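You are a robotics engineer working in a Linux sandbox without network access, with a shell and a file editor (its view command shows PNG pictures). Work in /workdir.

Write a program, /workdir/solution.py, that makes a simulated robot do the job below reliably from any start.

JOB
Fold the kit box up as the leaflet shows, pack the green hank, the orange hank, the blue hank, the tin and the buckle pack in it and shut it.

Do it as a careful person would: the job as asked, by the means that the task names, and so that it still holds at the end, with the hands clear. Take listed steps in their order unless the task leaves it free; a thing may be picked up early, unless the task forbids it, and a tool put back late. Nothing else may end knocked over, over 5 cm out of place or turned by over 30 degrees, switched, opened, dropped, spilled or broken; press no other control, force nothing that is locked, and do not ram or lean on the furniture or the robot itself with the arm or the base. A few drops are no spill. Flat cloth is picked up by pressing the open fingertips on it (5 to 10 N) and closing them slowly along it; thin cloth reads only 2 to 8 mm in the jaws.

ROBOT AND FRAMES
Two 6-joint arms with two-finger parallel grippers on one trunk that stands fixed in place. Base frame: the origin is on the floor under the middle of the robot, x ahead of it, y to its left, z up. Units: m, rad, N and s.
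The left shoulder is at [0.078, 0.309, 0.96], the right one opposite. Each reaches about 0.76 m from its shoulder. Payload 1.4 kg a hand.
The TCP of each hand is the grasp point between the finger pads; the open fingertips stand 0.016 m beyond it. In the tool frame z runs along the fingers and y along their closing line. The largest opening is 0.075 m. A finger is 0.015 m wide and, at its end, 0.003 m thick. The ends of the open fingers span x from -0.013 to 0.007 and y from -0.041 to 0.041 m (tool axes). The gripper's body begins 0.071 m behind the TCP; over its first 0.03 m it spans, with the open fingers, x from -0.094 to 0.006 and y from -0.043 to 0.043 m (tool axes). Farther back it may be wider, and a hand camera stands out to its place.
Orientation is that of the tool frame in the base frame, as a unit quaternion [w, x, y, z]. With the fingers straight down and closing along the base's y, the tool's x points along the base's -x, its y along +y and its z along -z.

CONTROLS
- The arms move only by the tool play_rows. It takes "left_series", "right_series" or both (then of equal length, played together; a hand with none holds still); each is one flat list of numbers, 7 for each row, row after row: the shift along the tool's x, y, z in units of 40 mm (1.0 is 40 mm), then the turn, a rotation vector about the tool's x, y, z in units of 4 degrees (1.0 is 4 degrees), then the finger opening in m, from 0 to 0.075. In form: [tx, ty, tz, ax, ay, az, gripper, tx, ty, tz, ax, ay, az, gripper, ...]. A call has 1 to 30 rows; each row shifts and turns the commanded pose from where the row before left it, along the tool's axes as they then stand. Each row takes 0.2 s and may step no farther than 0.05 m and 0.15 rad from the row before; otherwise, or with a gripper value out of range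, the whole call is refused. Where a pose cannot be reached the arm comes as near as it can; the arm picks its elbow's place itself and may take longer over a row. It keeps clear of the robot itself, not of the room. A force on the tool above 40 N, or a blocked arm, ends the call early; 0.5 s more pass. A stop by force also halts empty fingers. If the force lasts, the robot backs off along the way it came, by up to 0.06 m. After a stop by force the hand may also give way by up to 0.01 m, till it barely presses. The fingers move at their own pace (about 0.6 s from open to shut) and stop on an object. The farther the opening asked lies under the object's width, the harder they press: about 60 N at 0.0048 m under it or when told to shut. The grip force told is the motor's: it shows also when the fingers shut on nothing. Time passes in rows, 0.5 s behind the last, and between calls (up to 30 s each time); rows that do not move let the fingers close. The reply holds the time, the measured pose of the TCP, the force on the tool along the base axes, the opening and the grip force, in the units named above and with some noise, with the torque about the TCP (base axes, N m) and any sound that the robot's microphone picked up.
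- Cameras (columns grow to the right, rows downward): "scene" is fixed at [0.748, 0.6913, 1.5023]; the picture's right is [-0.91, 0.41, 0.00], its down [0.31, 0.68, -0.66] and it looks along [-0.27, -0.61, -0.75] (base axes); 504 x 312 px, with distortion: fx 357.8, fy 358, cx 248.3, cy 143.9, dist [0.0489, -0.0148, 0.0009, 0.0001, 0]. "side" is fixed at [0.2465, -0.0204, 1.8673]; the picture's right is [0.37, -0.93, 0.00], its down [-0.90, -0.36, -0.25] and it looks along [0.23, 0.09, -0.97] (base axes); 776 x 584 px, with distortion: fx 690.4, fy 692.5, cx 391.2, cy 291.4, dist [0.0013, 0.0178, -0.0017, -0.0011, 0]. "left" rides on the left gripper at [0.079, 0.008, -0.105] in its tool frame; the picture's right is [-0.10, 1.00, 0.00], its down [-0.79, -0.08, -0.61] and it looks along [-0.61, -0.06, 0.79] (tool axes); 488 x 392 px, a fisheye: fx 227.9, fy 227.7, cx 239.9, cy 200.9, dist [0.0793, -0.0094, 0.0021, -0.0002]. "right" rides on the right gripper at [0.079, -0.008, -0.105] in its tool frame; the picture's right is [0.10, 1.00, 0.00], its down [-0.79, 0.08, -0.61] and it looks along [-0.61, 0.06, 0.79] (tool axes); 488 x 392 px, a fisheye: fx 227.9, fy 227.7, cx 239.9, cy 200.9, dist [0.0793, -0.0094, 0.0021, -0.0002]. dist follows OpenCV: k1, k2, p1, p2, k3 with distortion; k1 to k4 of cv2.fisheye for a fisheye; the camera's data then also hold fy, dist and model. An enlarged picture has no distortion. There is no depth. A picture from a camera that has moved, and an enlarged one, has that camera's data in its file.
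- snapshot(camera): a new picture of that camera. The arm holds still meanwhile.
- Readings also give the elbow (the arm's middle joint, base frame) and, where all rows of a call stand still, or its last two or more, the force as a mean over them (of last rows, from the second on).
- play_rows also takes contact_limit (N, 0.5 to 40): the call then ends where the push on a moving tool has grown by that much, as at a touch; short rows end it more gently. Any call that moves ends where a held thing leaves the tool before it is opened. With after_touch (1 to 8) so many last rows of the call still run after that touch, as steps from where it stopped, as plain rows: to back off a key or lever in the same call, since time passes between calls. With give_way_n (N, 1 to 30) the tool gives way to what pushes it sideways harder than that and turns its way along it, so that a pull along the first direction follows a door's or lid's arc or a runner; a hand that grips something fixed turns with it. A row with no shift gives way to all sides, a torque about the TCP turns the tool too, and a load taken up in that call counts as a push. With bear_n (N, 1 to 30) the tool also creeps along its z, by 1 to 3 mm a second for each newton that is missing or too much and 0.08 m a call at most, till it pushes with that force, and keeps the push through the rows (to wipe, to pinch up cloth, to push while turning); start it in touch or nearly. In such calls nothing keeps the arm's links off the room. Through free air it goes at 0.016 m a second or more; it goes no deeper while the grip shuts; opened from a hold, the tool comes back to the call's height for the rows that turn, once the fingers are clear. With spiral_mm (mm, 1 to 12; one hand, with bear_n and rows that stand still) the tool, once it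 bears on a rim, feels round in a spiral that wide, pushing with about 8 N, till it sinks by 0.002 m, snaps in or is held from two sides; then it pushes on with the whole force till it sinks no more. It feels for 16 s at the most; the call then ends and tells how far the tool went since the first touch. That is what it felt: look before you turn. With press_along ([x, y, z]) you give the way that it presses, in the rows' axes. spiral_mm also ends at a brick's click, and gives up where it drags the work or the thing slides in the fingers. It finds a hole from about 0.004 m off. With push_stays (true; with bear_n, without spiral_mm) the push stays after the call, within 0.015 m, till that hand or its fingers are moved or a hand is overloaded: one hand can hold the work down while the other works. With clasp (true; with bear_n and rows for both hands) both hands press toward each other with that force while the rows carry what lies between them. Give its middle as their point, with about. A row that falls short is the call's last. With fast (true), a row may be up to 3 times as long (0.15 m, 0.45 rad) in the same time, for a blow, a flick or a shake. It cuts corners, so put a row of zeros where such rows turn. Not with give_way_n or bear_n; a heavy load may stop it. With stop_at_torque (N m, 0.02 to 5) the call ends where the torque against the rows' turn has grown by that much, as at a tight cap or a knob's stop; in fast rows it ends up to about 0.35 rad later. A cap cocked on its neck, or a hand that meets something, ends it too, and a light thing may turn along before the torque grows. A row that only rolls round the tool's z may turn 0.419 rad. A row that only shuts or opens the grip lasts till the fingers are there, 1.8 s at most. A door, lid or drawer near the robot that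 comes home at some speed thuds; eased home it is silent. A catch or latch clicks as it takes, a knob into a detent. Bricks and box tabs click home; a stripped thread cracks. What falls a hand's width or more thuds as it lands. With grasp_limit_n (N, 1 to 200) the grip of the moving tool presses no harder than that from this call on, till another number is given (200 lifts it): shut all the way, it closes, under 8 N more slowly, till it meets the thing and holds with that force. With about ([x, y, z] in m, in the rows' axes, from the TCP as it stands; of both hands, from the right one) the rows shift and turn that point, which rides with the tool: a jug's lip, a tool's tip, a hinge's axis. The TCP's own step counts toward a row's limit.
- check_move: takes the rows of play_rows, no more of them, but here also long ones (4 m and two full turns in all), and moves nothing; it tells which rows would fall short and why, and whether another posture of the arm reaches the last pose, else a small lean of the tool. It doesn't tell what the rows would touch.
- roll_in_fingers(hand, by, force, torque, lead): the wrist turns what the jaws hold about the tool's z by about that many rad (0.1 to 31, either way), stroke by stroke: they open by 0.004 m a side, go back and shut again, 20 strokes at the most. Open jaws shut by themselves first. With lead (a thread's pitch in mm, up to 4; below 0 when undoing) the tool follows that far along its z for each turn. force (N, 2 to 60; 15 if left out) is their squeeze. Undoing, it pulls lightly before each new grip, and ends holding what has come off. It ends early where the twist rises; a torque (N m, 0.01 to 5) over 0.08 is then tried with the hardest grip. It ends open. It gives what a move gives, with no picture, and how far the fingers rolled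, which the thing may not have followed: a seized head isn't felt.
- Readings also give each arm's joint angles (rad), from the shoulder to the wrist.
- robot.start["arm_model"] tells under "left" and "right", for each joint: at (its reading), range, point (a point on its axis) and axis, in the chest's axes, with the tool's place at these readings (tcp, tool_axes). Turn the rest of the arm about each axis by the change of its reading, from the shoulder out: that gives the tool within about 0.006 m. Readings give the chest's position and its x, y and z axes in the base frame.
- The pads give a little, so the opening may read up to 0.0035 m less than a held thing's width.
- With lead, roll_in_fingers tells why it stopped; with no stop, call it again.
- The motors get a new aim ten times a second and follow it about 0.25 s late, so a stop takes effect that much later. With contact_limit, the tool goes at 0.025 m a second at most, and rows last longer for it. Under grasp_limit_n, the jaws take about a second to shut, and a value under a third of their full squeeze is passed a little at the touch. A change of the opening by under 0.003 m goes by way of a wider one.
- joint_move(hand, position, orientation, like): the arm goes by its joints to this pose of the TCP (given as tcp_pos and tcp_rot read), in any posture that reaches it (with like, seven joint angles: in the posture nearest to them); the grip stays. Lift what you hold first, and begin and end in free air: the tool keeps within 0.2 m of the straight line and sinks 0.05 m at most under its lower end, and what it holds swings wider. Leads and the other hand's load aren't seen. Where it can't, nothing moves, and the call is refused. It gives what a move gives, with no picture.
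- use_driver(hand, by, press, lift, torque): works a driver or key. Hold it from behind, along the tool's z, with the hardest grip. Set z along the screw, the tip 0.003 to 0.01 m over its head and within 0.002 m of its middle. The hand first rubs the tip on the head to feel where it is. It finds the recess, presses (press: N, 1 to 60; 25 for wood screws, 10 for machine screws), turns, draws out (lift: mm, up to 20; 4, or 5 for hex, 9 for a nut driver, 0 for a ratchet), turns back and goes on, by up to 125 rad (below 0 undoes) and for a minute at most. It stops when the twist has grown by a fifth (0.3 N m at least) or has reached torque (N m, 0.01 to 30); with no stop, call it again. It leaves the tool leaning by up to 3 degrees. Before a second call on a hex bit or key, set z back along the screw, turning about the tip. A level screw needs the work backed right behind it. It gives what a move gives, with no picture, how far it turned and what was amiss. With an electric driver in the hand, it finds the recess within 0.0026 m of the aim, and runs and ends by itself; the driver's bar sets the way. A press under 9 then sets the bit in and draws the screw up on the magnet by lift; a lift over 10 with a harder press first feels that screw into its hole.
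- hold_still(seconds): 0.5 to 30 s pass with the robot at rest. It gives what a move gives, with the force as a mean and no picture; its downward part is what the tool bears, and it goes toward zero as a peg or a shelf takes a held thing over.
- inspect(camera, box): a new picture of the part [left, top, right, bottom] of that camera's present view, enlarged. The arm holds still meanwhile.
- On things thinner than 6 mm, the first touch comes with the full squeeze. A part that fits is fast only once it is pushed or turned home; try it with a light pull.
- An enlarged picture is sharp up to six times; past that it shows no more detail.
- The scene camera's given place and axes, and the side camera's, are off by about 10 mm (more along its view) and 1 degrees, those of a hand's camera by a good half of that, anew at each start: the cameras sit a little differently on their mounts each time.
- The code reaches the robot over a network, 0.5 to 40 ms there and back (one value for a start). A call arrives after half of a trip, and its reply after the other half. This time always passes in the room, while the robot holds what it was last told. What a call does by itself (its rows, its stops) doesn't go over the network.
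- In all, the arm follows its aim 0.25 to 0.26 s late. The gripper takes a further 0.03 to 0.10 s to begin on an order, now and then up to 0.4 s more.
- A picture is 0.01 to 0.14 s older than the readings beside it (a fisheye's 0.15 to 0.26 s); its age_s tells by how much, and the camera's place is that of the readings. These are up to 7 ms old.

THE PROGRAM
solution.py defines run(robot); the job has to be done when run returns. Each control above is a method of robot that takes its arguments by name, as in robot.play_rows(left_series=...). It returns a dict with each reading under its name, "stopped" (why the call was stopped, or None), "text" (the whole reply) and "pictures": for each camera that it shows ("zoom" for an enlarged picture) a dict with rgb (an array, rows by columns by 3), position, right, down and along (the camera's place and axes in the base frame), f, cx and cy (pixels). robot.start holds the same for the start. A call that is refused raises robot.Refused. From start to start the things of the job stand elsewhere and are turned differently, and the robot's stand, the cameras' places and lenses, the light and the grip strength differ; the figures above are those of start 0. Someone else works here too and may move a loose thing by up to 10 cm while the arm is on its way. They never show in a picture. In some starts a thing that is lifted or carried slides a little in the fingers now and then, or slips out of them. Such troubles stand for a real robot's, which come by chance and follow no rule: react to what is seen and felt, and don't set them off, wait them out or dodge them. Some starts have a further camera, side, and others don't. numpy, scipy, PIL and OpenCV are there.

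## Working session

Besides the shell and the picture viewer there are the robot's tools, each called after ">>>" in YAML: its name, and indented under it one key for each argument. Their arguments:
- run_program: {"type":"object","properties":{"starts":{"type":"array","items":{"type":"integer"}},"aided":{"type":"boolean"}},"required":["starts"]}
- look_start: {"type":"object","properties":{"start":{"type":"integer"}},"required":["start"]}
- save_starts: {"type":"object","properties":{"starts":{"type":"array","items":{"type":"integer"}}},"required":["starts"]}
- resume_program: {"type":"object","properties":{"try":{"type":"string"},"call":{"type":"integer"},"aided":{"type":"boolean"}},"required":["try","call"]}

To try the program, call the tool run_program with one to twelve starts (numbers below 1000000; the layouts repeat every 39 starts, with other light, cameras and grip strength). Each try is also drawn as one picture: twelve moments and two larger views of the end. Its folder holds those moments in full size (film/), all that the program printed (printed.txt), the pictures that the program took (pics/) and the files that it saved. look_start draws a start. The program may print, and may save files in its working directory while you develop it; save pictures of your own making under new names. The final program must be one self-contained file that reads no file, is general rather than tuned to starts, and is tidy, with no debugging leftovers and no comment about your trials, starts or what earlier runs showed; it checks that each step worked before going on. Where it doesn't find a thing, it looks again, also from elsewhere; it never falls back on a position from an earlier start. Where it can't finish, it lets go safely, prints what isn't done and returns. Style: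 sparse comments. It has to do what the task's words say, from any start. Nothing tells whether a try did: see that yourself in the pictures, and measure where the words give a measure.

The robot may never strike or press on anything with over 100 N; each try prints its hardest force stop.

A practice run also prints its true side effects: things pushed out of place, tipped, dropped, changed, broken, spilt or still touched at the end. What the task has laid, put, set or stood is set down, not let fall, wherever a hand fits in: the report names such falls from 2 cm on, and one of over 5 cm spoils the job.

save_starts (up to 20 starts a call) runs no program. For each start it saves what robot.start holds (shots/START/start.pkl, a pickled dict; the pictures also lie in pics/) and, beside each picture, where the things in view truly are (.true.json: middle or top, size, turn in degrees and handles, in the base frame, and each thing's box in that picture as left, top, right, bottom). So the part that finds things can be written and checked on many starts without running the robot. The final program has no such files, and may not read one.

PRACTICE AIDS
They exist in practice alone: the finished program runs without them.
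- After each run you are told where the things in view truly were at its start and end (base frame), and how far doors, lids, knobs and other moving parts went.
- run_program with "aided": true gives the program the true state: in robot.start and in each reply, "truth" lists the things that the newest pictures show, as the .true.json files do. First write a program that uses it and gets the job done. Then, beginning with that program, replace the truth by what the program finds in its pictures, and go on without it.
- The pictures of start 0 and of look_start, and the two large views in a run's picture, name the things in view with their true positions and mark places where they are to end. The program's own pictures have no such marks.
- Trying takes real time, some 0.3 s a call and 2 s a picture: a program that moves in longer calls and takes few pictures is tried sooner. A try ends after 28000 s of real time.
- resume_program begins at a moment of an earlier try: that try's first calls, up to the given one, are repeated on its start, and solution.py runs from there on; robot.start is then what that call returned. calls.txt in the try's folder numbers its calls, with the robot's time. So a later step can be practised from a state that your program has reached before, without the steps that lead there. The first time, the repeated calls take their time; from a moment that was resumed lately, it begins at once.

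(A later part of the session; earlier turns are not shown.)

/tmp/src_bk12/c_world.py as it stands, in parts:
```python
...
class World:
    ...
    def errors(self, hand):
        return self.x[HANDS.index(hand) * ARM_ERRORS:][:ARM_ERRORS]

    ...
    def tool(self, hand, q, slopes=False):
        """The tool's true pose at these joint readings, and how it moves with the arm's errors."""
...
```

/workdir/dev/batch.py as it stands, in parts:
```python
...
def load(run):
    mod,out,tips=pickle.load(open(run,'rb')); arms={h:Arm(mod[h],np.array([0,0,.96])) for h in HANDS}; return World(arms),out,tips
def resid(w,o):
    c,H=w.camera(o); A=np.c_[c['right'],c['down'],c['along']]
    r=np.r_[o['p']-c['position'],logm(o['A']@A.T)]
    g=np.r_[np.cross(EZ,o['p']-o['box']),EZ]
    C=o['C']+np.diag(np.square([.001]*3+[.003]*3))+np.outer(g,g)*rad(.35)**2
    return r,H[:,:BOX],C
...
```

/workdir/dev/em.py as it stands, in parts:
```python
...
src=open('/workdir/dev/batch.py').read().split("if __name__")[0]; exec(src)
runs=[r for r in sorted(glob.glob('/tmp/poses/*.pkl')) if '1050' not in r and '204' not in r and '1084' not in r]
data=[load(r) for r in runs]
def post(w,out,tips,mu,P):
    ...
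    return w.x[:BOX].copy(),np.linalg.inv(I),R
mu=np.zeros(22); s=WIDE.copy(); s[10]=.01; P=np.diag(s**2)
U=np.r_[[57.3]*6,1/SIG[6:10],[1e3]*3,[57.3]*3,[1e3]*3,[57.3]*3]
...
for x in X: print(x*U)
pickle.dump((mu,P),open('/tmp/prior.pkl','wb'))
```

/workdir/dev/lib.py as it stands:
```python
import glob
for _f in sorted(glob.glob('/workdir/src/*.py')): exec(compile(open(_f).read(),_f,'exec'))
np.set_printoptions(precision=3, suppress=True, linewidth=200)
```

```bash
cd /workdir; grep -v "^spot\|^table" runs/109_start1050/log.txt | cut -c1-220 | tail -32; echo; grep -v "^spot\|^table" runs/109_start253/log.txt | cut -c1-220 | tail -45; cat dev/h.py
```

```text
  look 1 right 0.99 {} [496.177 124.02  145.515]
aim [ 0.45  1.24  0.65  1.4   1.2  -1.39]
arrive 2 t 18.9 m 0.97 dcam [13. 13. 35.] pitch 0.1 q-aim [ 0.1  0.8 -0.4  0.6  0.  -0.2] raw-q [-0.   0.1 -0.1  0.2 -0.1 -0.1] F [8.3, 2.7, 0.1]
wait 3 t 20.3 m 0.93 dcam [-14.  -3.   3.] pitch -0.9 q-aim [ 0.1  1.3 -1.7  1.   0.  -0.2] raw-q [-0.  -0.2  0.3 -0.1 -0.1 -0. ] F [7.1, 2.5, 0.1]
wait 4 t 21.7 m 0.93 dcam [-19.  -6.  -2.] pitch -1.0 q-aim [ 0.1  1.2 -1.   0.9 -0.  -0.2] raw-q [-0.  -0.1  0.1 -0.  -0.  -0. ] F [6.1, 2.3, -0.2]
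wait 5 t 23.1 m 0.93 dcam [-20.  -6.  -1.] pitch -1.0 q-aim [ 0.1  1.2 -1.   0.9 -0.  -0.2] raw-q [-0.  -0.1  0.1 -0.  -0.  -0. ] F [7.0, 2.9, 1.3]
wait 6 t 24.4 m 0.94 dcam [-19.  -6.  -1.] pitch -1.0 q-aim [ 0.1  1.1 -0.9  0.8 -0.  -0.2] raw-q [-0.  -0.   0.1  0.  -0.  -0.1] F [5.6, 2.6, 0.8]
wait 7 t 25.9 m 0.94 dcam [-20.  -6.  -2.] pitch -1.0 q-aim [ 0.1  1.1 -0.8  0.8 -0.  -0.2] raw-q [-0.   0.  -0.   0.1 -0.  -0.1] F [6.1, 2.6, 0.6]
up 8 t 27.4 m 0.93 dcam [-22.  -7.  -2.] pitch -1.0 q-aim [ 0.2  0.8  0.1  0.2  0.  -0.3] raw-q [-0.1 -0.1  0.3 -0.2 -0.1  0. ] F [1.0, 0.8, -2.7]
wait 9 t 28.7 m 0.93 dcam [-22.  -7.  -2.] pitch -1.0 q-aim [ 0.2  0.6  0.5 -0.1 -0.  -0.3] raw-q [-0.   0.1 -0.1  0.1 -0.   0. ] F [1.2, 1.7, -1.6]
WHY ['stops so far: 1', 'stopped in row 11 (right hand): the arm was blocked; the commanded pose is now the measured one']

  look 1 right 1.00 {} [385.627 -42.975 337.637]
aim [ 0.45  1.24  0.65  1.39  1.2  -1.39]
arrive 2 t 18.8 m 0.85 dcam [-29. -13. -11.] pitch -0.9 q-aim [ -0.1  -1.3   1.4 -10.    0.1   0.3] raw-q [ 0.  -0.  -0.1  0.1 -0.1 -0.1] F [-18.3, -7.4, -2.9]
wait 3 t 20.2 m 0.98 dcam [-24. -17.  -1.] pitch -0.2 q-aim [-0.1 -0.5  0.7 -9.8 -0.   0.1] raw-q [ 0.1 -0.2  0.4 -0.2  0.1  0.1] F [-15.5, -5.9, -3.4]
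wait 4 t 21.6 m 0.99 dcam [-24. -17.  -1.] pitch -0.2 q-aim [-0.1 -0.4  0.6 -9.8 -0.   0.2] raw-q [ 0.  -0.1  0.3 -0.2  0.1  0.1] F [-14.8, -5.6, -2.4]
wait 5 t 22.9 m 0.99 dcam [-24. -17.  -2.] pitch -0.2 q-aim [-0.1 -0.4  0.5 -9.7 -0.   0.2] raw-q [ 0.  -0.2  0.4 -0.3  0.1  0. ] F [-15.1, -7.0, -2.7]
wait 6 t 24.2 m 0.99 dcam [-23. -15.  -1.] pitch -0.3 q-aim [ -0.1  -0.6   1.  -10.1   0.    0.2] raw-q [-0.   0.1 -0.1  0.1  0.  -0. ] F [-14.1, -5.4, -2.6]
wait 7 t 25.6 m 0.99 dcam [-24. -16.  -1.] pitch -0.2 q-aim [ -0.   -0.6   0.9 -10.1   0.    0.3] raw-q [ 0.   0.1 -0.1  0.1  0.  -0. ] F [-15.0, -6.0, -1.3]
up 8 t 27.3 m 1.00 dcam [-27. -19.  -3.] pitch -0.3 q-aim [  0.   -0.9  -1.  -13.1  -0.2  -0.2] raw-q [-0.   0.1 -0.2  0.1  0.  -0. ] F [-3.8, -0.3, -4.1]
wait 9 t 28.6 m 1.00 dcam [-27. -19.  -3.] pitch -0.3 q-aim [  0.   -0.6  -1.4 -12.8  -0.1  -0.2] raw-q [-0.  -0.1  0.1 -0.1 -0.  -0. ] F [-8.2, -2.1, -3.1]
aim [0.5  1.12 0.72 1.47 1.55 0.58]
arrive 10 t 34.8 m 1.00 dcam [-15. -11.  -4.] pitch -1.0 q-aim [  0.1   0.2   0.6 -10.7  -0.5   0.1] raw-q [ 0.  -0.   0.1 -0.1  0.   0. ] F [-15.1, -7.3, -4.0]
wait 11 t 36.1 m 0.99 dcam [-14. -10.  -2.] pitch -0.2 q-aim [  0.1   0.2   0.2 -10.7  -0.6   0.1] raw-q [ 0.  0.  0. -0.  0.  0.] F [-12.9, -7.7, -4.6]
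wait 12 t 37.4 m 1.00 dcam [-14. -10.  -2.] pitch -0.2 q-aim [  0.1   0.2   0.1 -10.7  -0.6   0.2] raw-q [ 0.  -0.   0.1 -0.1  0.   0. ] F [-12.7, -7.0, -4.5]
wait 13 t 38.7 m 0.99 dcam [-14. -10.  -2.] pitch -0.2 q-aim [  0.2   0.1   0.4 -10.9  -0.5   0.2] raw-q [ 0.   0.1 -0.1  0.1 -0.  -0. ] F [-12.4, -7.7, -4.0]
wait 14 t 40.0 m 0.99 dcam [-14. -10.  -2.] pitch -0.2 q-aim [  0.2   0.1   0.3 -10.9  -0.5   0.2] raw-q [ 0.   0.1 -0.1  0.1 -0.   0. ] F [-12.7, -7.0, -5.0]
wait 15 t 41.4 m 0.99 dcam [-14. -10.  -3.] pitch -0.2 q-aim [  0.2   0.2   0.2 -10.8  -0.5   0.2] raw-q [ 0.  0. -0. -0. -0. -0.] F [-12.7, -7.4, -3.9]
up 16 t 42.8 m 0.99 dcam [-13. -10.  -2.] pitch -0.4 q-aim [  0.2  -0.2  -0.3 -13.3  -0.5   0.1] raw-q [ 0.  -0.   0.1 -0.1 -0.   0.1] F [-10.6, -5.8, -4.3]
wait 17 t 44.1 m 0.99 dcam [-13.  -9.  -2.] pitch -0.5 q-aim [  0.2  -0.2  -0.3 -13.3  -0.5   0.1] raw-q [ 0.  -0.   0.2 -0.2 -0.   0.1] F [-10.6, -5.8, -5.2]
aim [0.45 0.9  1.2  1.06 1.32 1.  ]
arrive 18 t 48.7 m 1.00 dcam [-8. -5.  0.] pitch -0.7 q-aim [ 0.6 -0.6  0.4 -0.2  0.1  0.6] raw-q [ 0.1  0.1 -0.   0.1 -0.   0. ] F [-5.5, -2.7, 0.4]
wait 19 t 50.0 m 1.00 dcam [-8. -5.  0.] pitch -0.7 q-aim [ 0.6 -0.5  0.4 -0.2  0.1  0.6] raw-q [ 0.1  0.1 -0.   0.  -0.   0. ] F [-4.8, -2.5, 0.1]
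wait 20 t 51.4 m 1.00 dcam [-8. -5.  0.] pitch -0.7 q-aim [ 0.6 -0.5  0.4 -0.2  0.1  0.6] raw-q [ 0.1  0.1  0.   0.  -0.  -0. ] F [-4.3, -2.3, -0.3]
wait 21 t 52.7 m 1.00 dcam [-7. -5.  0.] pitch -0.7 q-aim [ 0.6 -0.5  0.4 -0.2  0.1  0.6] raw-q [ 0.1  0.1 -0.1  0.  -0.  -0. ] F [-4.7, -2.1, -0.6]
wait 22 t 54.1 m 1.00 dcam [-8. -5.  0.] pitch -0.7 q-aim [ 0.6 -0.5  0.3 -0.2  0.1  0.6] raw-q [ 0.1  0.  -0.1  0.  -0.  -0. ] F [-5.5, -1.9, 0.8]
wait 23 t 55.5 m 1.00 dcam [-8. -5.  0.] pitch -0.7 q-aim [ 0.6 -0.5  0.3 -0.2  0.1  0.6] raw-q [ 0.1  0.  -0.1  0.  -0.  -0. ] F [-5.2, -2.4, 0.8]
up 24 t 57.0 m 1.00 dcam [-8. -5. -2.] pitch -1.0 q-aim [ 0.6 -0.1  0.4 -0.   0.2  0.5] raw-q [ 0.  -0.   0.  -0.  -0.1  0.1] F [3.4, 2.4, -1.9]
wait 25 t 58.3 m 1.00 dcam [-8. -5. -1.] pitch -0.9 q-aim [ 0.6 -0.1  0.4 -0.1  0.2  0.5] raw-q [ 0.  -0.   0.  -0.  -0.1  0.1] F [0.9, 0.2, -1.8]
# development harness: logging, checkpoints
import sys,os,pickle,glob,time
exec(open('/workdir/dev/lib.py').read())
import types; sys.modules['job']=types.ModuleType('job'); Place.__module__='job'; sys.modules['job'].Place=Place
LOG=open('log.txt','a') if 'runs' in os.getcwd() else sys.stdout
def log(*a): print(*a,file=LOG,flush=True)
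def save(path,rgb): cv2.imwrite(path,np.ascontiguousarray(rgb[...,::-1]))
def draw(c,places,k=1,col=(0,255,0)):
    im=cv2.resize(c['rgb'],None,fx=k,fy=k,interpolation=cv2.INTER_CUBIC)
    for n,(R,t) in places.items():
        P=np.c_[PANELS[n].outline,np.full(len(PANELS[n].outline),CARD/2)]@R.T+t
        Q=np.concatenate([np.linspace(a,b,8) for a,b in zip(P,np.roll(P,-1,0))])
        u=(project(c,Q)+.5)*k-.5
        cv2.polylines(im,[np.round(u*16).clip(-1e6,1e6).astype(np.int32)],True,col,1,cv2.LINE_AA,4)
    return im
def truth(g):
    T=g.reply.get('truth') or []
    return {t['name'][8:]:round(t['now']) for t in T if 'now' in t and t['name'].startswith('kit') and abs(t['now'])>.6},[(*t['centre'][:2],t['yaw'],t['tilt']) for t in T if t['name']=='kit box']
f1=lambda v:' '.join('%.0f'%x for x in v)
def state(g,tag,hs=HANDS):
    R0,t0=g.world.frame(); out=['%.0f'%g.reply['t'],tag]; o=np.array([0,0,TIP])
    for h in hs:
        p,R=g.pose(h); a,B=g.world.tool(h,g.aim[h])
        out+=[h[0].upper(),'tip',f1(R0.T@(p+R@o-t0)*1e3),'| miss',f1(R0.T@(a+B@o-p-R@o)*1e3),'| F',f1(R0.T@np.array(g.reply[h+'_contact_force'])),'| w %.1f g %.0f'%(g.opening(h)*1e3,g.reply[h+'_grip_force'])]
    if os.path.exists('/workdir/JE'): out+=['je',deg(g.sent(hs[0])-g.q[hs[0]]).round(1)]
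    out+=[l for l in g.reply['text'].split('\n') if not l.startswith(('left','right','chest','t:'))]
    if 'truth' in g.reply: out+=truth(g)
    log(*out)
def keep(g,tag=''):
    os.makedirs('st',exist_ok=True); d={k:v for k,v in g.__dict__.items() if k not in('robot','world','arms','reply')}; d['fixed']=g.world.fixed; d['table']=g.world.table
    pickle.dump((d,g.world.x,g.world.P,g.robot.start.get('arm_model')),open('st/%.1f.pkl'%g.reply['t'],'wb')); log('keep',tag,'t',g.reply['t'],'call',getattr(g.robot,'n','?'))
class Count:
    def __init__(s,robot,n): s.robot=robot; s.start=robot.start; s.Refused=robot.Refused; s.n=n; s.t=robot.start['t']
    def __getattr__(s,name):
        f=getattr(s.robot,name)
        def call(**k):
            r=f(**k); s.n+=1; return r
        return call
def resume(robot,run,cls,n=0):
    f=min(glob.glob(f'/workdir/runs/{run if run[-1]==chr(47) else run+chr(42)}/st/*.pkl'),key=lambda x:abs(float(os.path.basename(x)[:-4])-robot.start['t'])); log('from',f,robot.start['t'])
    d,x,P,m=pickle.load(open(f,'rb')); robot.start['arm_model']=m; robot.start.setdefault('chest position',[0,0,.96])
    g=cls(Count(robot,n)); g.__dict__.update(d); g.world.x,g.world.P=x,P; g.world.fixed=d.get('fixed',set()); g.world.table=d.get('table',g.world.table); return g
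NS=[0]
def show(g,v,k=1):
    NS[0]+=1; os.makedirs('my',exist_ok=True); save('my/%03d.png'%NS[0],draw(g.world.camera(v)[0],g.world.places(),k))
    pickle.dump((v,g.world.x,g.world.P,g.reply.get('truth'),getattr(g.world,'prior',None)),open('my/%03d.pkl'%NS[0],'wb'))
def peek(g,at,half=50,cam='side'):
    c=pickle.load(open('/workdir/shots/%d/start.pkl'%int(os.getcwd().split('start')[-1].split('_')[0]),'rb'))['pictures'][cam]; R0,t0=g.world.frame()
    u=project(c,R0@mm(at)+t0); H,W=c['rgb'].shape[:2]; hy=half*H/W; x=np.clip(u[0],half,W-half); y=np.clip(u[1],hy,H-hy)
    z=g.robot.inspect(camera=cam,box=[int(x-half),int(y-hy),int(x+half),int(y+hy)])['pictures']['zoom']
    NS[0]+=1; os.makedirs('my',exist_ok=True); save('my/%03d.png'%NS[0],z['rgb'])
_fit=World.fit
def _fit2(w,v): w.prior=(w.x.copy(),w.P.copy()); return _fit(w,v)
World.fit=_fit2
class Dev(Job):
    def go(s,goals,*a):
        super().go(goals,*a); s.record(goals)
    def record(s,goals):
        with open('arrivals.txt','a') as f:
            for h in goals: print(s.reply['t'],HANDS.index(h),*np.r_[s.aim[h],s.lead[h],s.q[h]].round(4),file=f)
    def seen(s,v,m): show(s,v); log('  look',NS[0],v['hand'],'%.2f'%m,{k:round(a) for k,a in s.world.angles().items() if abs(a)>1},s.world.x[BOX:BOX+3]*[1e3,1e3,57.3])
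    def trace(s,tag,h,*a):
        if a and isinstance(a[0],Stroke): k=a[0]; log('  stroke',k.name,'flip',k.flip,'lean',k.lean,'tilt',k.tilt,'along',k.along,'pin %.1f shut %.1f'%(k.pin*1e3,k.shut*1e3))
        if tag.startswith('KEEP'):
            if 'truth' in s.robot.start: full(s,tag)
            return keep(s,tag)
        state(s,tag,[h] if h else HANDS)
def calib(g,b):
    w=g.world; w.x[BOX:BOX+3]=b
    for k,(p,yaw,pitch,roll) in enumerate([([.36,.2,.95],35,0,0),([.46,.17,.86],0,28,17),([.42,.16,.84],75,6,-17)]):
        g.go({h:Key(np.array(p)*[1,sg,1]+[0,.03,0],turn(EZ,-sg*yaw)@expm(rad([sg*roll,-pitch,0]))@DOWN,OPEN) for h,sg in zip(HANDS,(1,-1))})
        for h in HANDS:
            v=g.view(h); w.see_fingertips(v); g.seen(v,w.fit(v))
def zoomhand(g,h,box=(150,120,330,260)):
    z=g.robot.inspect(camera=h,box=list(box))['pictures']['zoom']; NS[0]+=1; os.makedirs('my',exist_ok=True); save('my/%03d.png'%NS[0],z['rgb'])
def spy(g,h,c,at,half=40):
    R0,t0=g.world.frame(); u=project(c,R0@mm(at)+t0); x=np.clip(u[0],half,488-half); y=np.clip(u[1],half*.7,392-half*.7); zoomhand(g,h,[int(x-half),int(y-half*.7),int(x+half),int(y+half*.7)])
def bk(g,tip,z,y,w=0.,F=(0,0,0)):
    R0,t0=g.world.frame(); return fingertip(R0@mm(tip)+t0,R0@axes(np.array(z,float),np.array(y,float)),w,R0@np.array(F,float))
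class Null:
    def __init__(s,r): s.start=r.start; s.Refused=r.Refused
    def __getattr__(s,n): return lambda **k:{**s.start,'stopped':None,'text':''}
def full(g,tag,cam='side'):
    r=g.robot.snapshot(camera=cam); NS[0]+=1; os.makedirs('my',exist_ok=True); save('my/%03d.png'%NS[0],r['pictures'][cam]['rgb'])
    if 'truth' in r: g.reply['truth']=r['truth']
    state(g,tag)

def attempt(g,*steps):
    import traceback
    try:
        for n in steps: getattr(g,n)()
        log('ALL DONE')
    except Trouble as e: log('GAVE UP',e)
    except Exception: log(traceback.format_exc())
    g.leave(); full(g,'end','scene')
STEPS=('survey','bend_inner_wall','raise_sides','fold_ears','close_front','fold_lid','pack','shut')
```

```bash
cd /workdir; cat > /tmp/a.py <<'EOF'
import sys; sys.argv=sys.argv[:1]
src=open('/workdir/dev/em.py').read().split("mu=np.zeros")[0].replace("data=[load(r) for r in runs]",""); exec(src)
np.set_printoptions(precision=2)
mu,P=pickle.load(open('/tmp/prior.pkl','rb'))
def fitted(r):
    w,out,tips=load(f'/tmp/poses/{r}.pkl'); x,c,R=post(w,out,tips,mu,P*2); return w,out,R
w,out,R=fitted('105_start253')
for aim,d in (([0.45,1.24,0.65,1.39,1.2,-1.39],[-0.1,-.4,.6,-9.8,0,.2]),([0.5,1.12,0.72,1.47,1.55,0.58],[.2,.1,.3,-10.9,-.5,.2])):
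    for q in (np.array(aim),np.array(aim)+rad(d)):
        p,B=w.tool('right',q); print(253,q,p,w.arms['right'].ik(p,B))
w,out,R=fitted('108_start1089')
for aim in ([0.45,1.24,0.65,1.39,1.2,-1.39],[0.5,1.12,0.72,1.47,1.55,0.58]):
    q=np.array(aim);p,B=w.tool('right',q); print(1089,q,p,w.arms['right'].ik(p,B))
for r in sorted(glob.glob('/tmp/poses/*.pkl')):
    name=os.path.basename(r)[:-4]; w,out,R=fitted(name); A=np.loadtxt(f'/workdir/runs/{name}/arrivals.txt')
    for a in A:
        h=HANDS[int(a[1])]; aim,q=a[2:8],a[14:20]
        if abs(q-aim).max()>rad(3) or (aim[2]<.8 and abs(w.errors(h)[3])>rad(3)):
            print(name,a[0],h[0],'e3 %.1f'%deg(w.errors(h)[3]),aim,deg(q-aim).round(1),'true aim',w.arms[h].ik(*w.tool(h,aim))[0][0],'true',w.arms[h].ik(*w.tool(h,q))[0][0])
EOF
python3 /tmp/a.py | cut -c1-230
```

```text
253 [ 0.45  1.24  0.65  1.39  1.2  -1.39] [ 0.48 -0.09  0.79] (array([[ 0.42,  1.46,  0.24,  1.72,  1.2 , -1.38]]), array([-0.4]))
253 [ 0.45  1.23  0.66  1.22  1.2  -1.39] [ 0.52 -0.07  0.78] (array([[ 0.42,  1.46,  0.24,  1.55,  1.2 , -1.37]]), array([-0.4]))
253 [0.5  1.12 0.72 1.47 1.55 0.58] [ 0.43 -0.08  0.84] (array([[0.47, 1.38, 0.24, 1.82, 1.55, 0.59]]), array([-0.35]))
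253 [0.5  1.12 0.73 1.28 1.54 0.58] [ 0.46 -0.06  0.83] (array([[0.47, 1.38, 0.24, 1.63, 1.54, 0.6 ]]), array([-0.35]))
1089 [ 0.45  1.24  0.65  1.39  1.2  -1.39] [ 0.48 -0.06  0.79] (array([[ 0.48,  1.01,  1.09,  1.02,  1.22, -1.36]]), array([0.51]))
1089 [0.5  1.12 0.72 1.47 1.55 0.58] [ 0.42 -0.06  0.83] (array([[0.54, 0.91, 1.1 , 1.15, 1.57, 0.61]]), array([0.39]))
104_start166 215.1 r e3 1.0 [0.08 1.01 1.01 1.08 1.29 1.61] [ 0.3 -2.   3.5 -1.6 -0.1  1.2] true aim [0.05 1.03 0.96 1.13 1.26 1.64] true [0.06 0.99 1.03 1.1  1.26 1.66]
104_start166 316.8 r e3 1.0 [-0.11  0.82  1.43  0.95  0.95 -0.19] [-0.  -1.6  3.5 -2.9 -0.1  1.6] true aim [-0.13  0.84  1.4   0.99  0.92 -0.15] true [-0.13  0.81  1.46  0.94  0.91 -0.12]
104_start166 687.1 l e3 5.1 [0.8  0.96 0.68 1.29 1.67 0.81] [ 0.3  0.3 -0.5  0.2 -0.1  0.2] true aim [0.77 1.21 0.24 1.59 1.67 0.74] true [0.77 1.21 0.24 1.59 1.66 0.75]
104_start167 455.4 r e3 0.6 [ 0.71  1.23  0.53  0.99  1.15 -0.23] [ 0.5  2.3 -5.3  1.5  0.1  0. ] true aim [ 0.72  1.27  0.47  1.04  1.19 -0.25] true [ 0.73  1.33  0.32  1.09  1.19 -0.25]
104_start199 83.0 l e3 -3.9 [0.25 1.23 0.79 1.13 1.21 1.82] [ 0.2 -1.   1.   0.3 -0.   0.2] true aim [0.26 1.12 1.01 0.96 1.22 1.86] true [0.26 1.11 1.02 0.96 1.22 1.86]
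104_start199 503.4 l e3 -3.9 [ 0.13  1.16  0.75  1.04  1.6  -0.39] [ 0.  -1.4  2.1 -1.2  0.  -0.1] true aim [ 0.14  1.04  0.97  0.87  1.61 -0.36] true [ 0.14  1.02  1.    0.85  1.61 -0.36]
104_start199 512.7 l e3 -3.9 [0.09 1.19 0.69 1.07 1.59 0.09] [ 0.1 -0.2 -0.1  0.3 -0.   0.3] true aim [0.09 1.06 0.93 0.89 1.6  0.12] true [0.09 1.06 0.93 0.89 1.6  0.13]
104_start199 734.2 l e3 -3.9 [0.65 0.93 0.77 1.39 1.65 0.66] [ 0.   0.3 -1.   0.6  0.1  0.3] true aim [0.68 0.84 0.95 1.25 1.66 0.71] true [0.68 0.84 0.93 1.26 1.66 0.71]
104_start200 108.2 r e3 -2.7 [ 0.39  1.13  0.79  1.1   1.26 -1.09] [ 0.4  1.6 -4.   2.8  0.  -0. ] true aim [ 0.4   1.06  0.93  0.98  1.27 -1.14] true [ 0.41  1.08  0.87  1.02  1.27 -1.14]
104_start200 359.3 r e3 -2.7 [ 0.41  1.    0.92  1.19  1.38 -1.58] [-0.6  1.  -3.6  1.9  0.  -0.1] true aim [ 0.43  0.94  1.03  1.09  1.39 -1.64] true [ 0.42  0.95  0.97  1.12  1.39 -1.64]
104_start200 443.0 r e3 -2.7 [ 0.7   1.11  0.78  0.93  1.17 -0.18] [ 0.2  3.  -6.4  3.5 -0.1 -0.3] true aim [ 0.72  1.05  0.89  0.83  1.2  -0.23] true [ 0.73  1.09  0.79  0.88  1.2  -0.23]
105_start249 437.1 r e3 -1.8 [ 0.69  1.24  0.52  1.06  1.16 -0.26] [-0.   2.5 -5.5  2.8 -0.1 -0.3] true aim [ 0.7   1.17  0.66  0.96  1.18 -0.29] true [ 0.7   1.19  0.61  0.99  1.17 -0.29]
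105_start249 508.2 l e3 -3.6 [ 0.32  1.15  0.79  1.01  1.69 -0.82] [ 0.2  0.6 -2.4  1.6  0.1  0.3] true aim [ 0.3   1.05  0.98  0.86  1.65 -0.75] true [ 0.3   1.05  0.95  0.89  1.65 -0.75]
105_start249 637.3 l e3 -3.6 [ 0.78  1.04  0.78  1.2   1.41 -0.87] [ 0.3  1.1 -2.1  2.  -0.   0.2] true aim [ 0.78  0.95  0.94  1.07  1.38 -0.79] true [ 0.79  0.97  0.91  1.1   1.38 -0.78]
105_start253 126.9 r e3 6.3 [1.05 1.09 0.77 0.71 1.23 1.96] [-0.1 -1.1  2.6 -1.5 -0.1 -0.2] true aim [1.01 1.2  0.59 0.94 1.21 1.95] true [1.   1.17 0.66 0.9  1.21 1.95]
105_start253 268.2 r e3 6.3 [ 0.41  1.09  0.73  1.19  1.58 -0.33] [-0.2 -1.1 -0.4 -0.4  0.3  0.1] true aim [ 0.38  1.35  0.24  1.54  1.57 -0.31] true [ 0.38  1.33  0.24  1.53  1.57 -0.31]
105_start253 492.3 r e3 6.3 [ 0.76  1.13  0.71  0.8   1.19 -0.31] [ 0.5 -1.5  2.4 -1.2  0.1 -0.2] true aim [ 0.73  1.38  0.24  1.17  1.17 -0.3 ] true [ 0.73  1.37  0.24  1.17  1.17 -0.31]
105_start255 415.0 r e3 0.3 [ 0.7   1.19  0.61  0.97  1.15 -0.2 ] [ 0.1 -1.9  3.9 -2.5 -0.3 -0.7] true aim [ 0.71  1.23  0.54  1.01  1.18 -0.26] true [ 0.71  1.19  0.62  0.96  1.18 -0.27]
105_start255 501.5 r e3 0.3 [ 0.7   1.07  0.83  0.86  1.15 -0.2 ] [ 0.1 -1.5  3.3 -1.7 -0.4 -0.6] true aim [ 0.71  1.1   0.79  0.89  1.18 -0.26] true [ 0.71  1.07  0.85  0.86  1.18 -0.27]
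105_start256 572.7 l e3 -4.5 [ 0.72  1.1   0.67  1.26  1.36 -0.72] [ 0.5  1.  -1.9  1.2  0.2  0.2] true aim [ 0.76  0.97  0.9   1.07  1.4  -0.71] true [ 0.77  0.98  0.88  1.09  1.4  -0.71]
105_start256 624.1 l e3 -4.5 [0.82 0.98 0.7  1.36 1.75 0.86] [ 0.5  1.2 -3.   1.  -0.   0.3] true aim [0.86 0.87 0.89 1.21 1.79 0.88] true [0.87 0.89 0.85 1.22 1.79 0.88]
108_start1050 362.8 r e3 -8.3 [0.58 1.12 0.8  1.04 1.13 0.17] [-0.1 -1.   0.4 -0.8 -0.  -0.2] true aim [0.61 0.93 1.15 0.72 1.17 0.21] true [0.61 0.91 1.15 0.71 1.17 0.2 ]
108_start1050 429.7 r e3 -8.3 [0.08 1.27 0.73 1.32 1.2  1.59] [ 0.   2.1 -1.9  2.2 -0.1  0.1] true aim [0.08 1.04 1.16 0.97 1.22 1.59] true [0.08 1.07 1.14 0.99 1.22 1.59]
108_start1050 438.0 r e3 -8.3 [ 0.23  1.26  0.63  1.38  1.2  -1.39] [-0.2  2.3 -2.4  1.3 -0.1 -0.6] true aim [ 0.24  1.01  1.1   1.    1.22 -1.38] true [ 0.24  1.04  1.08  1.01  1.22 -1.39]
108_start1050 447.0 r e3 -8.3 [0.14 1.25 0.67 1.42 1.55 1.65] [ 0.1  2.6 -2.9  2.5  0.2  0. ] true aim [0.15 1.01 1.12 1.05 1.57 1.66] true [0.15 1.04 1.1  1.08 1.57 1.66]
108_start1050 455.6 r e3 -8.3 [0.07 1.25 0.77 1.31 1.2  1.58] [-0.1  1.1 -3.8  1.9  0.1  0.1] true aim [0.07 1.03 1.18 0.96 1.22 1.58] true [0.07 1.04 1.14 0.98 1.23 1.58]
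108_start1050 464.2 r e3 -8.3 [ 0.23  1.26  0.64  1.38  1.2  -1.39] [-0.1  3.9 -2.7  1.8  0.1 -0.5] true aim [ 0.24  1.01  1.1   1.    1.22 -1.38] true [ 0.24  1.07  1.08  1.01  1.22 -1.39]
108_start1050 473.1 r e3 -8.3 [0.14 1.25 0.67 1.42 1.55 1.65] [-0.1  1.1 -0.7  1.2 -0.   0. ] true aim [0.15 1.01 1.12 1.05 1.57 1.66] true [0.15 1.02 1.12 1.07 1.57 1.66]
108_start1050 481.9 r e3 -8.3 [0.07 1.25 0.77 1.31 1.2  1.58] [ 0.1 -0.3 -1.   0.3  0.2  0.2] true aim [0.07 1.03 1.18 0.96 1.22 1.58] true [0.07 1.02 1.17 0.96 1.23 1.59]
108_start1050 495.7 r e3 -8.3 [0.15 1.27 0.61 1.44 1.55 1.65] [ 0.   2.7 -0.5  1.1  0.1 -0.1] true aim [0.16 1.02 1.09 1.07 1.57 1.66] true [0.16 1.07 1.09 1.08 1.57 1.66]
108_start1050 504.3 r e3 -8.3 [ 0.19  1.25  0.64  1.39  1.2  -1.44] [-0.   2.1 -2.4  2.4  0.  -0.2] true aim [ 0.2   1.01  1.11  1.01  1.22 -1.43] true [ 0.2   1.03  1.09  1.04  1.22 -1.43]
108_start1050 513.5 r e3 -8.3 [0.07 1.26 0.75 1.32 1.2  1.58] [-0.1  1.3 -2.8  1.   0.2  0.1] true aim [0.07 1.04 1.16 0.97 1.22 1.58] true [0.07 1.05 1.14 0.97 1.23 1.58]
108_start1050 522.1 r e3 -8.3 [ 0.19  1.25  0.65  1.39  1.2  -1.44] [-0.1  2.8 -2.1  1.5 -0.1 -0.3] true aim [ 0.2   1.    1.11  1.01  1.22 -1.43] true [ 0.2   1.04  1.09  1.03  1.22 -1.43]
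108_start1050 531.2 r e3 -8.3 [0.15 1.26 0.64 1.43 1.55 1.65] [-0.2  0.1  0.9  0.6  0.1 -0.2] true aim [0.15 1.01 1.11 1.06 1.57 1.66] true [0.15 1.02 1.11 1.07 1.57 1.65]
108_start1050 540.0 r e3 -8.3 [0.07 1.26 0.74 1.32 1.2  1.58] [-0.2  3.3 -5.   3.  -0.1 -0.2] true aim [0.07 1.04 1.16 0.97 1.22 1.58] true [0.07 1.08 1.12 1.   1.22 1.58]
108_start1050 548.8 r e3 -8.3 [ 0.19  1.25  0.65  1.39  1.2  -1.44] [ 0.1  1.7 -1.5  1.  -0.   0.1] true aim [ 0.2   1.    1.11  1.01  1.22 -1.43] true [ 0.2   1.03  1.1   1.02  1.22 -1.43]
108_start1050 558.3 r e3 -8.3 [0.15 1.26 0.64 1.43 1.55 1.65] [ 0.1  1.5 -1.3  1.7  0.4  0.3] true aim [0.15 1.01 1.1  1.06 1.57 1.66] true [0.16 1.04 1.09 1.08 1.57 1.66]
108_start1050 567.5 r e3 -8.3 [0.07 1.3  0.68 1.36 1.2  1.58] [ 0.1  2.4 -2.8  1.6  0.1  0.1] true aim [0.07 1.06 1.13 0.99 1.22 1.58] true [0.07 1.09 1.1  1.   1.22 1.58]
108_start1050 576.3 r e3 -8.3 [ 0.19  1.25  0.64  1.39  1.2  -1.44] [-0.2  0.3 -0.9  1.  -0.1 -0.2] true aim [ 0.2   1.01  1.11  1.01  1.22 -1.43] true [ 0.2   1.01  1.1   1.03  1.22 -1.43]
108_start1089 251.2 r e3 -8.2 [0.53 1.13 0.71 1.45 1.55 0.58] [-0.1  1.9 -1.6  1.2 -0.  -0.2] true aim [0.57 0.92 1.09 1.13 1.57 0.61] true [0.57 0.95 1.08 1.14 1.57 0.61]
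108_start1089 497.2 r e3 -8.2 [ 0.26  1.2   0.75  1.3   1.2  -1.33] [-0.2 -0.4 -0.8  0.  -0.   0. ] true aim [ 0.28  0.98  1.16  0.95  1.22 -1.31] true [ 0.28  0.97  1.15  0.95  1.22 -1.31]
108_start1089 543.9 r e3 -8.2 [0.22 1.23 0.68 1.4  1.55 1.76] [-0.   1.4 -1.2  0.  -0.2  0. ] true aim [0.23 0.99 1.12 1.05 1.57 1.77] true [0.23 1.01 1.11 1.04 1.56 1.77]
108_start1089 721.7 r e3 -8.2 [ 0.81  1.15  0.58  1.38  1.36 -0.8 ] [ 0.2  0.5  0.5 -0.3 -0.4 -0.5] true aim [ 0.86  0.94  0.96  1.05  1.39 -0.75] true [ 0.87  0.95  0.97  1.05  1.38 -0.76]
```

```bash
cd /workdir; cat > /tmp/a.py <<'EOF'
import sys; sys.argv=sys.argv[:1]
src=open('/workdir/dev/em.py').read().split("mu=np.zeros")[0].replace("data=[load(r) for r in runs]",""); exec(src)
np.set_printoptions(precision=2)
mu,P=pickle.load(open('/tmp/prior.pkl','rb'))
rows=[]; mx=[]
for r in sorted(glob.glob('/tmp/poses/*.pkl')):
    name=os.path.basename(r)[:-4]; w,out,tips=load(r); x,c,R=post(w,out,tips,mu,P*2)
    for o,c in zip(out,R):
        res=resid(w,o)[0]; rows.append((o['q'][2],c,'1050' in name))
        if c>25: print(name,o['n'],o['hand'][0],'e3 %.1f'%deg(w.errors(o['hand'])[3]),o['q'],'chi %.0f'%c,(res[:3]*1e3).round(),deg(res[3:]).round(1))
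    A=np.loadtxt(f'/workdir/runs/{name}/arrivals.txt')
    mx.append(max(a[17]+w.errors(HANDS[int(a[1])])[3] for a in A))
rows=np.array(rows); print(np.round(mx,2))
for lo,hi in ((0,.8),(.8,1),(1,1.2),(1.2,1.5),(1.5,3)):
    k=(rows[:,0]>lo)&(rows[:,0]<=hi)&(rows[:,2]==0); print(lo,hi,k.sum(),np.percentile(rows[k,1],[50,90,99]))
EOF
python3 /tmp/a.py | cut -c1-230
```

```text
104_start166 53 l e3 5.1 [ 0.33  1.07  0.88  0.89  1.   -0.63] chi 305 [-17.   6.  -9.] [0.8 2.4 0.6]
104_start166 54 l e3 5.1 [ 1.    0.85  1.11  1.07  1.57 -0.6 ] chi 60 [ -2. -12.  -5.] [-0.8 -1.   0.6]
104_start167 17 l e3 2.9 [ 0.4   1.16  0.77  1.03  1.21 -1.17] chi 58 [-6.  1. -5.] [ 0.4  1.1 -0.3]
104_start199 40 r e3 -0.7 [ 0.36  0.85  1.21  0.83  1.35 -1.14] chi 59 [ 5.  9. -5.] [0.1 1.3 0.1]
104_start199 41 r e3 -0.7 [ 0.36  0.85  1.21  0.83  1.35 -1.14] chi 61 [ 6.  9. -6.] [0.2 1.4 0. ]
104_start204 21 r e3 0.7 [ 0.86  0.51  2.05  0.55  1.6  -0.72] chi 40 [-18.  27.  -5.] [-1.3 -2.4 -3.2]
105_start253 19 r e3 6.3 [ 0.5   1.14  0.86  0.9   1.26 -1.06] chi 63 [-6. -3. -4.] [-0.6  0.9  0.2]
105_start253 21 r e3 6.3 [ 0.51  1.02  1.    0.79  1.29 -1.05] chi 70 [-6. -2. -4.] [-0.6  1.2  0.2]
105_start253 27 r e3 6.3 [ 1.03  0.61  1.83  0.55  1.61 -0.54] chi 41 [4. 3. 5.] [ 0.3 -0.3  0.8]
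105_start253 43 r e3 6.3 [ 0.4   1.07  0.72  1.19  1.59 -0.33] chi 1173 [-22.  -6. -20.] [-2.8  5.1  0.5]
105_start255 116 r e3 0.3 [-0.01  0.58  1.68  0.85  0.97  0.12] chi 39 [ 3.  2. 15.] [-2.3  0.3  0.6]
108_start1050 75 r e3 -8.3 [0.08 1.31 0.7  1.36 1.2  1.59] chi 1213 [16.  2. 46.] [ 0.4 -6.1 -0.2]
108_start1050 77 r e3 -8.3 [ 0.22  1.3   0.59  1.4   1.2  -1.4 ] chi 2122 [25.  8. 53.] [ 2.6 -8.9 -0.1]
108_start1050 79 r e3 -8.3 [0.14 1.29 0.62 1.46 1.55 1.65] chi 1083 [18.  6. 45.] [ 1.1 -8.4  0.1]
108_start1050 81 r e3 -8.3 [0.07 1.27 0.7  1.34 1.21 1.58] chi 155 [13.  5. 10.] [ 0.7 -3.   1.2]
108_start1050 83 r e3 -8.3 [ 0.23  1.32  0.59  1.41  1.2  -1.4 ] chi 2198 [28.  9. 53.] [ 2.6 -9.2 -0.1]
108_start1050 85 r e3 -8.3 [0.14 1.27 0.66 1.44 1.55 1.65] chi 454 [20.  5.  1.] [ 0.2 -5.1 -0.6]
108_start1050 87 r e3 -8.3 [0.07 1.25 0.75 1.31 1.21 1.58] chi 154 [ 3.  3. 16.] [ 0.3 -4.   0.1]
108_start1050 89 r e3 -8.3 [0.15 1.32 0.61 1.46 1.55 1.65] chi 1388 [26.  7. 47.] [ 1.4 -9.2  0.4]
108_start1050 91 r e3 -8.3 [ 0.19  1.29  0.6   1.43  1.2  -1.44] chi 1841 [29. 10. 48.] [ 2.3 -8.8  0.6]
108_start1050 93 r e3 -8.3 [0.07 1.28 0.7  1.34 1.21 1.58] chi 464 [11.  5. 28.] [ 0.9 -5.9  0.7]
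108_start1050 95 r e3 -8.3 [ 0.19  1.3   0.61  1.41  1.2  -1.44] chi 1630 [29. 10. 46.] [ 2.1 -8.3  0.5]
108_start1050 97 r e3 -8.3 [0.14 1.26 0.66 1.44 1.55 1.65] chi 573 [26.  7.  8.] [ 0.5 -5.6  0.2]
108_start1050 99 r e3 -8.3 [0.07 1.32 0.66 1.37 1.2  1.58] chi 604 [15.  5. 36.] [ 1.  -7.6  0.8]
108_start1050 101 r e3 -8.3 [ 0.19  1.28  0.62  1.4   1.2  -1.44] chi 1542 [28. 10. 42.] [ 2.2 -8.5  0.6]
108_start1050 103 r e3 -8.3 [0.15 1.29 0.62 1.46 1.56 1.66] chi 1150 [21.  9. 43.] [ 1.1 -8.6  0.7]
108_start1050 105 r e3 -8.3 [0.07 1.34 0.63 1.38 1.21 1.58] chi 954 [16.  6. 46.] [ 1.  -8.4  0.7]
108_start1050 107 r e3 -8.3 [ 0.19  1.26  0.63  1.41  1.2  -1.44] chi 1852 [31.  9. 48.] [ 2.4 -9.1  0.6]
108_start1089 39 r e3 -8.2 [0.6  0.9  1.18 1.05 1.34 0.67] chi 258 [-8. -8. -7.] [-1.5  2.   0.5]
108_start1089 41 r e3 -8.2 [0.53 1.16 0.68 1.47 1.55 0.58] chi 689 [12.  5. 13.] [ 2.8 -4.1  0.2]
108_start1089 71 r e3 -8.2 [ 0.7   0.94  1.12  0.81  1.81 -1.05] chi 79 [-6. -9. -7.] [0.3 0.5 0.5]
108_start1089 81 r e3 -8.2 [ 0.61  1.09  0.83  1.02  1.14 -0.32] chi 870 [36. 26. -0.] [ 0.1  0.4 -1.4]
108_start1089 83 r e3 -8.2 [ 0.62  1.09  0.81  1.03  1.15 -0.32] chi 42 [0. 2. 6.] [ 0.4 -1.1 -0.5]
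108_start1089 91 r e3 -8.2 [ 0.26  1.19  0.74  1.3   1.2  -1.33] chi 127 [4. 2. 7.] [ 1.3 -2.3  0.1]
108_start1089 93 r e3 -8.2 [ 0.22  1.16  0.87  1.27  1.2  -1.37] chi 137 [13.  5.  8.] [ 1.2 -1.9 -0.4]
108_start1089 96 r e3 -8.2 [0.18 1.14 0.75 1.47 1.55 1.72] chi 39 [-10.  -1.  -2.] [0.1 0.  0.5]
108_start1089 97 r e3 -8.2 [0.22 1.25 0.65 1.4  1.55 1.76] chi 41 [-9. -2.  2.] [-0.1 -0.9  0.2]
108_start1089 98 r e3 -8.2 [0.21 1.22 0.66 1.4  1.55 1.75] chi 112 [-15.  -2.  -2.] [ 0.2 -0.   0.2]
108_start1089 99 r e3 -8.2 [0.1  1.22 0.85 1.26 1.21 1.64] chi 78 [-12.  -2.  -1.] [ 0.2  0.4 -0. ]
108_start1089 125 r e3 -8.2 [ 0.81  1.16  0.59  1.38  1.35 -0.81] chi 56 [-5. -7.  0.] [-0.2  0.   0.5]
[1.41 1.37 1.33 1.35 1.34 1.38 1.34 1.38 1.34 1.29 1.36 1.36 1.43 1.34 1.35 1.36 1.36 1.34 1.38 1.33]
0 0.8 100 [  2.19   8.71 693.7 ]
0.8 1 183 [  2.27   6.06 167.13]
1 1.2 210 [ 2.28  4.64 55.85]
1.2 1.5 465 [1.71 4.08 7.49]
1.5 3 1072 [1.84 4.21 8.07]
```

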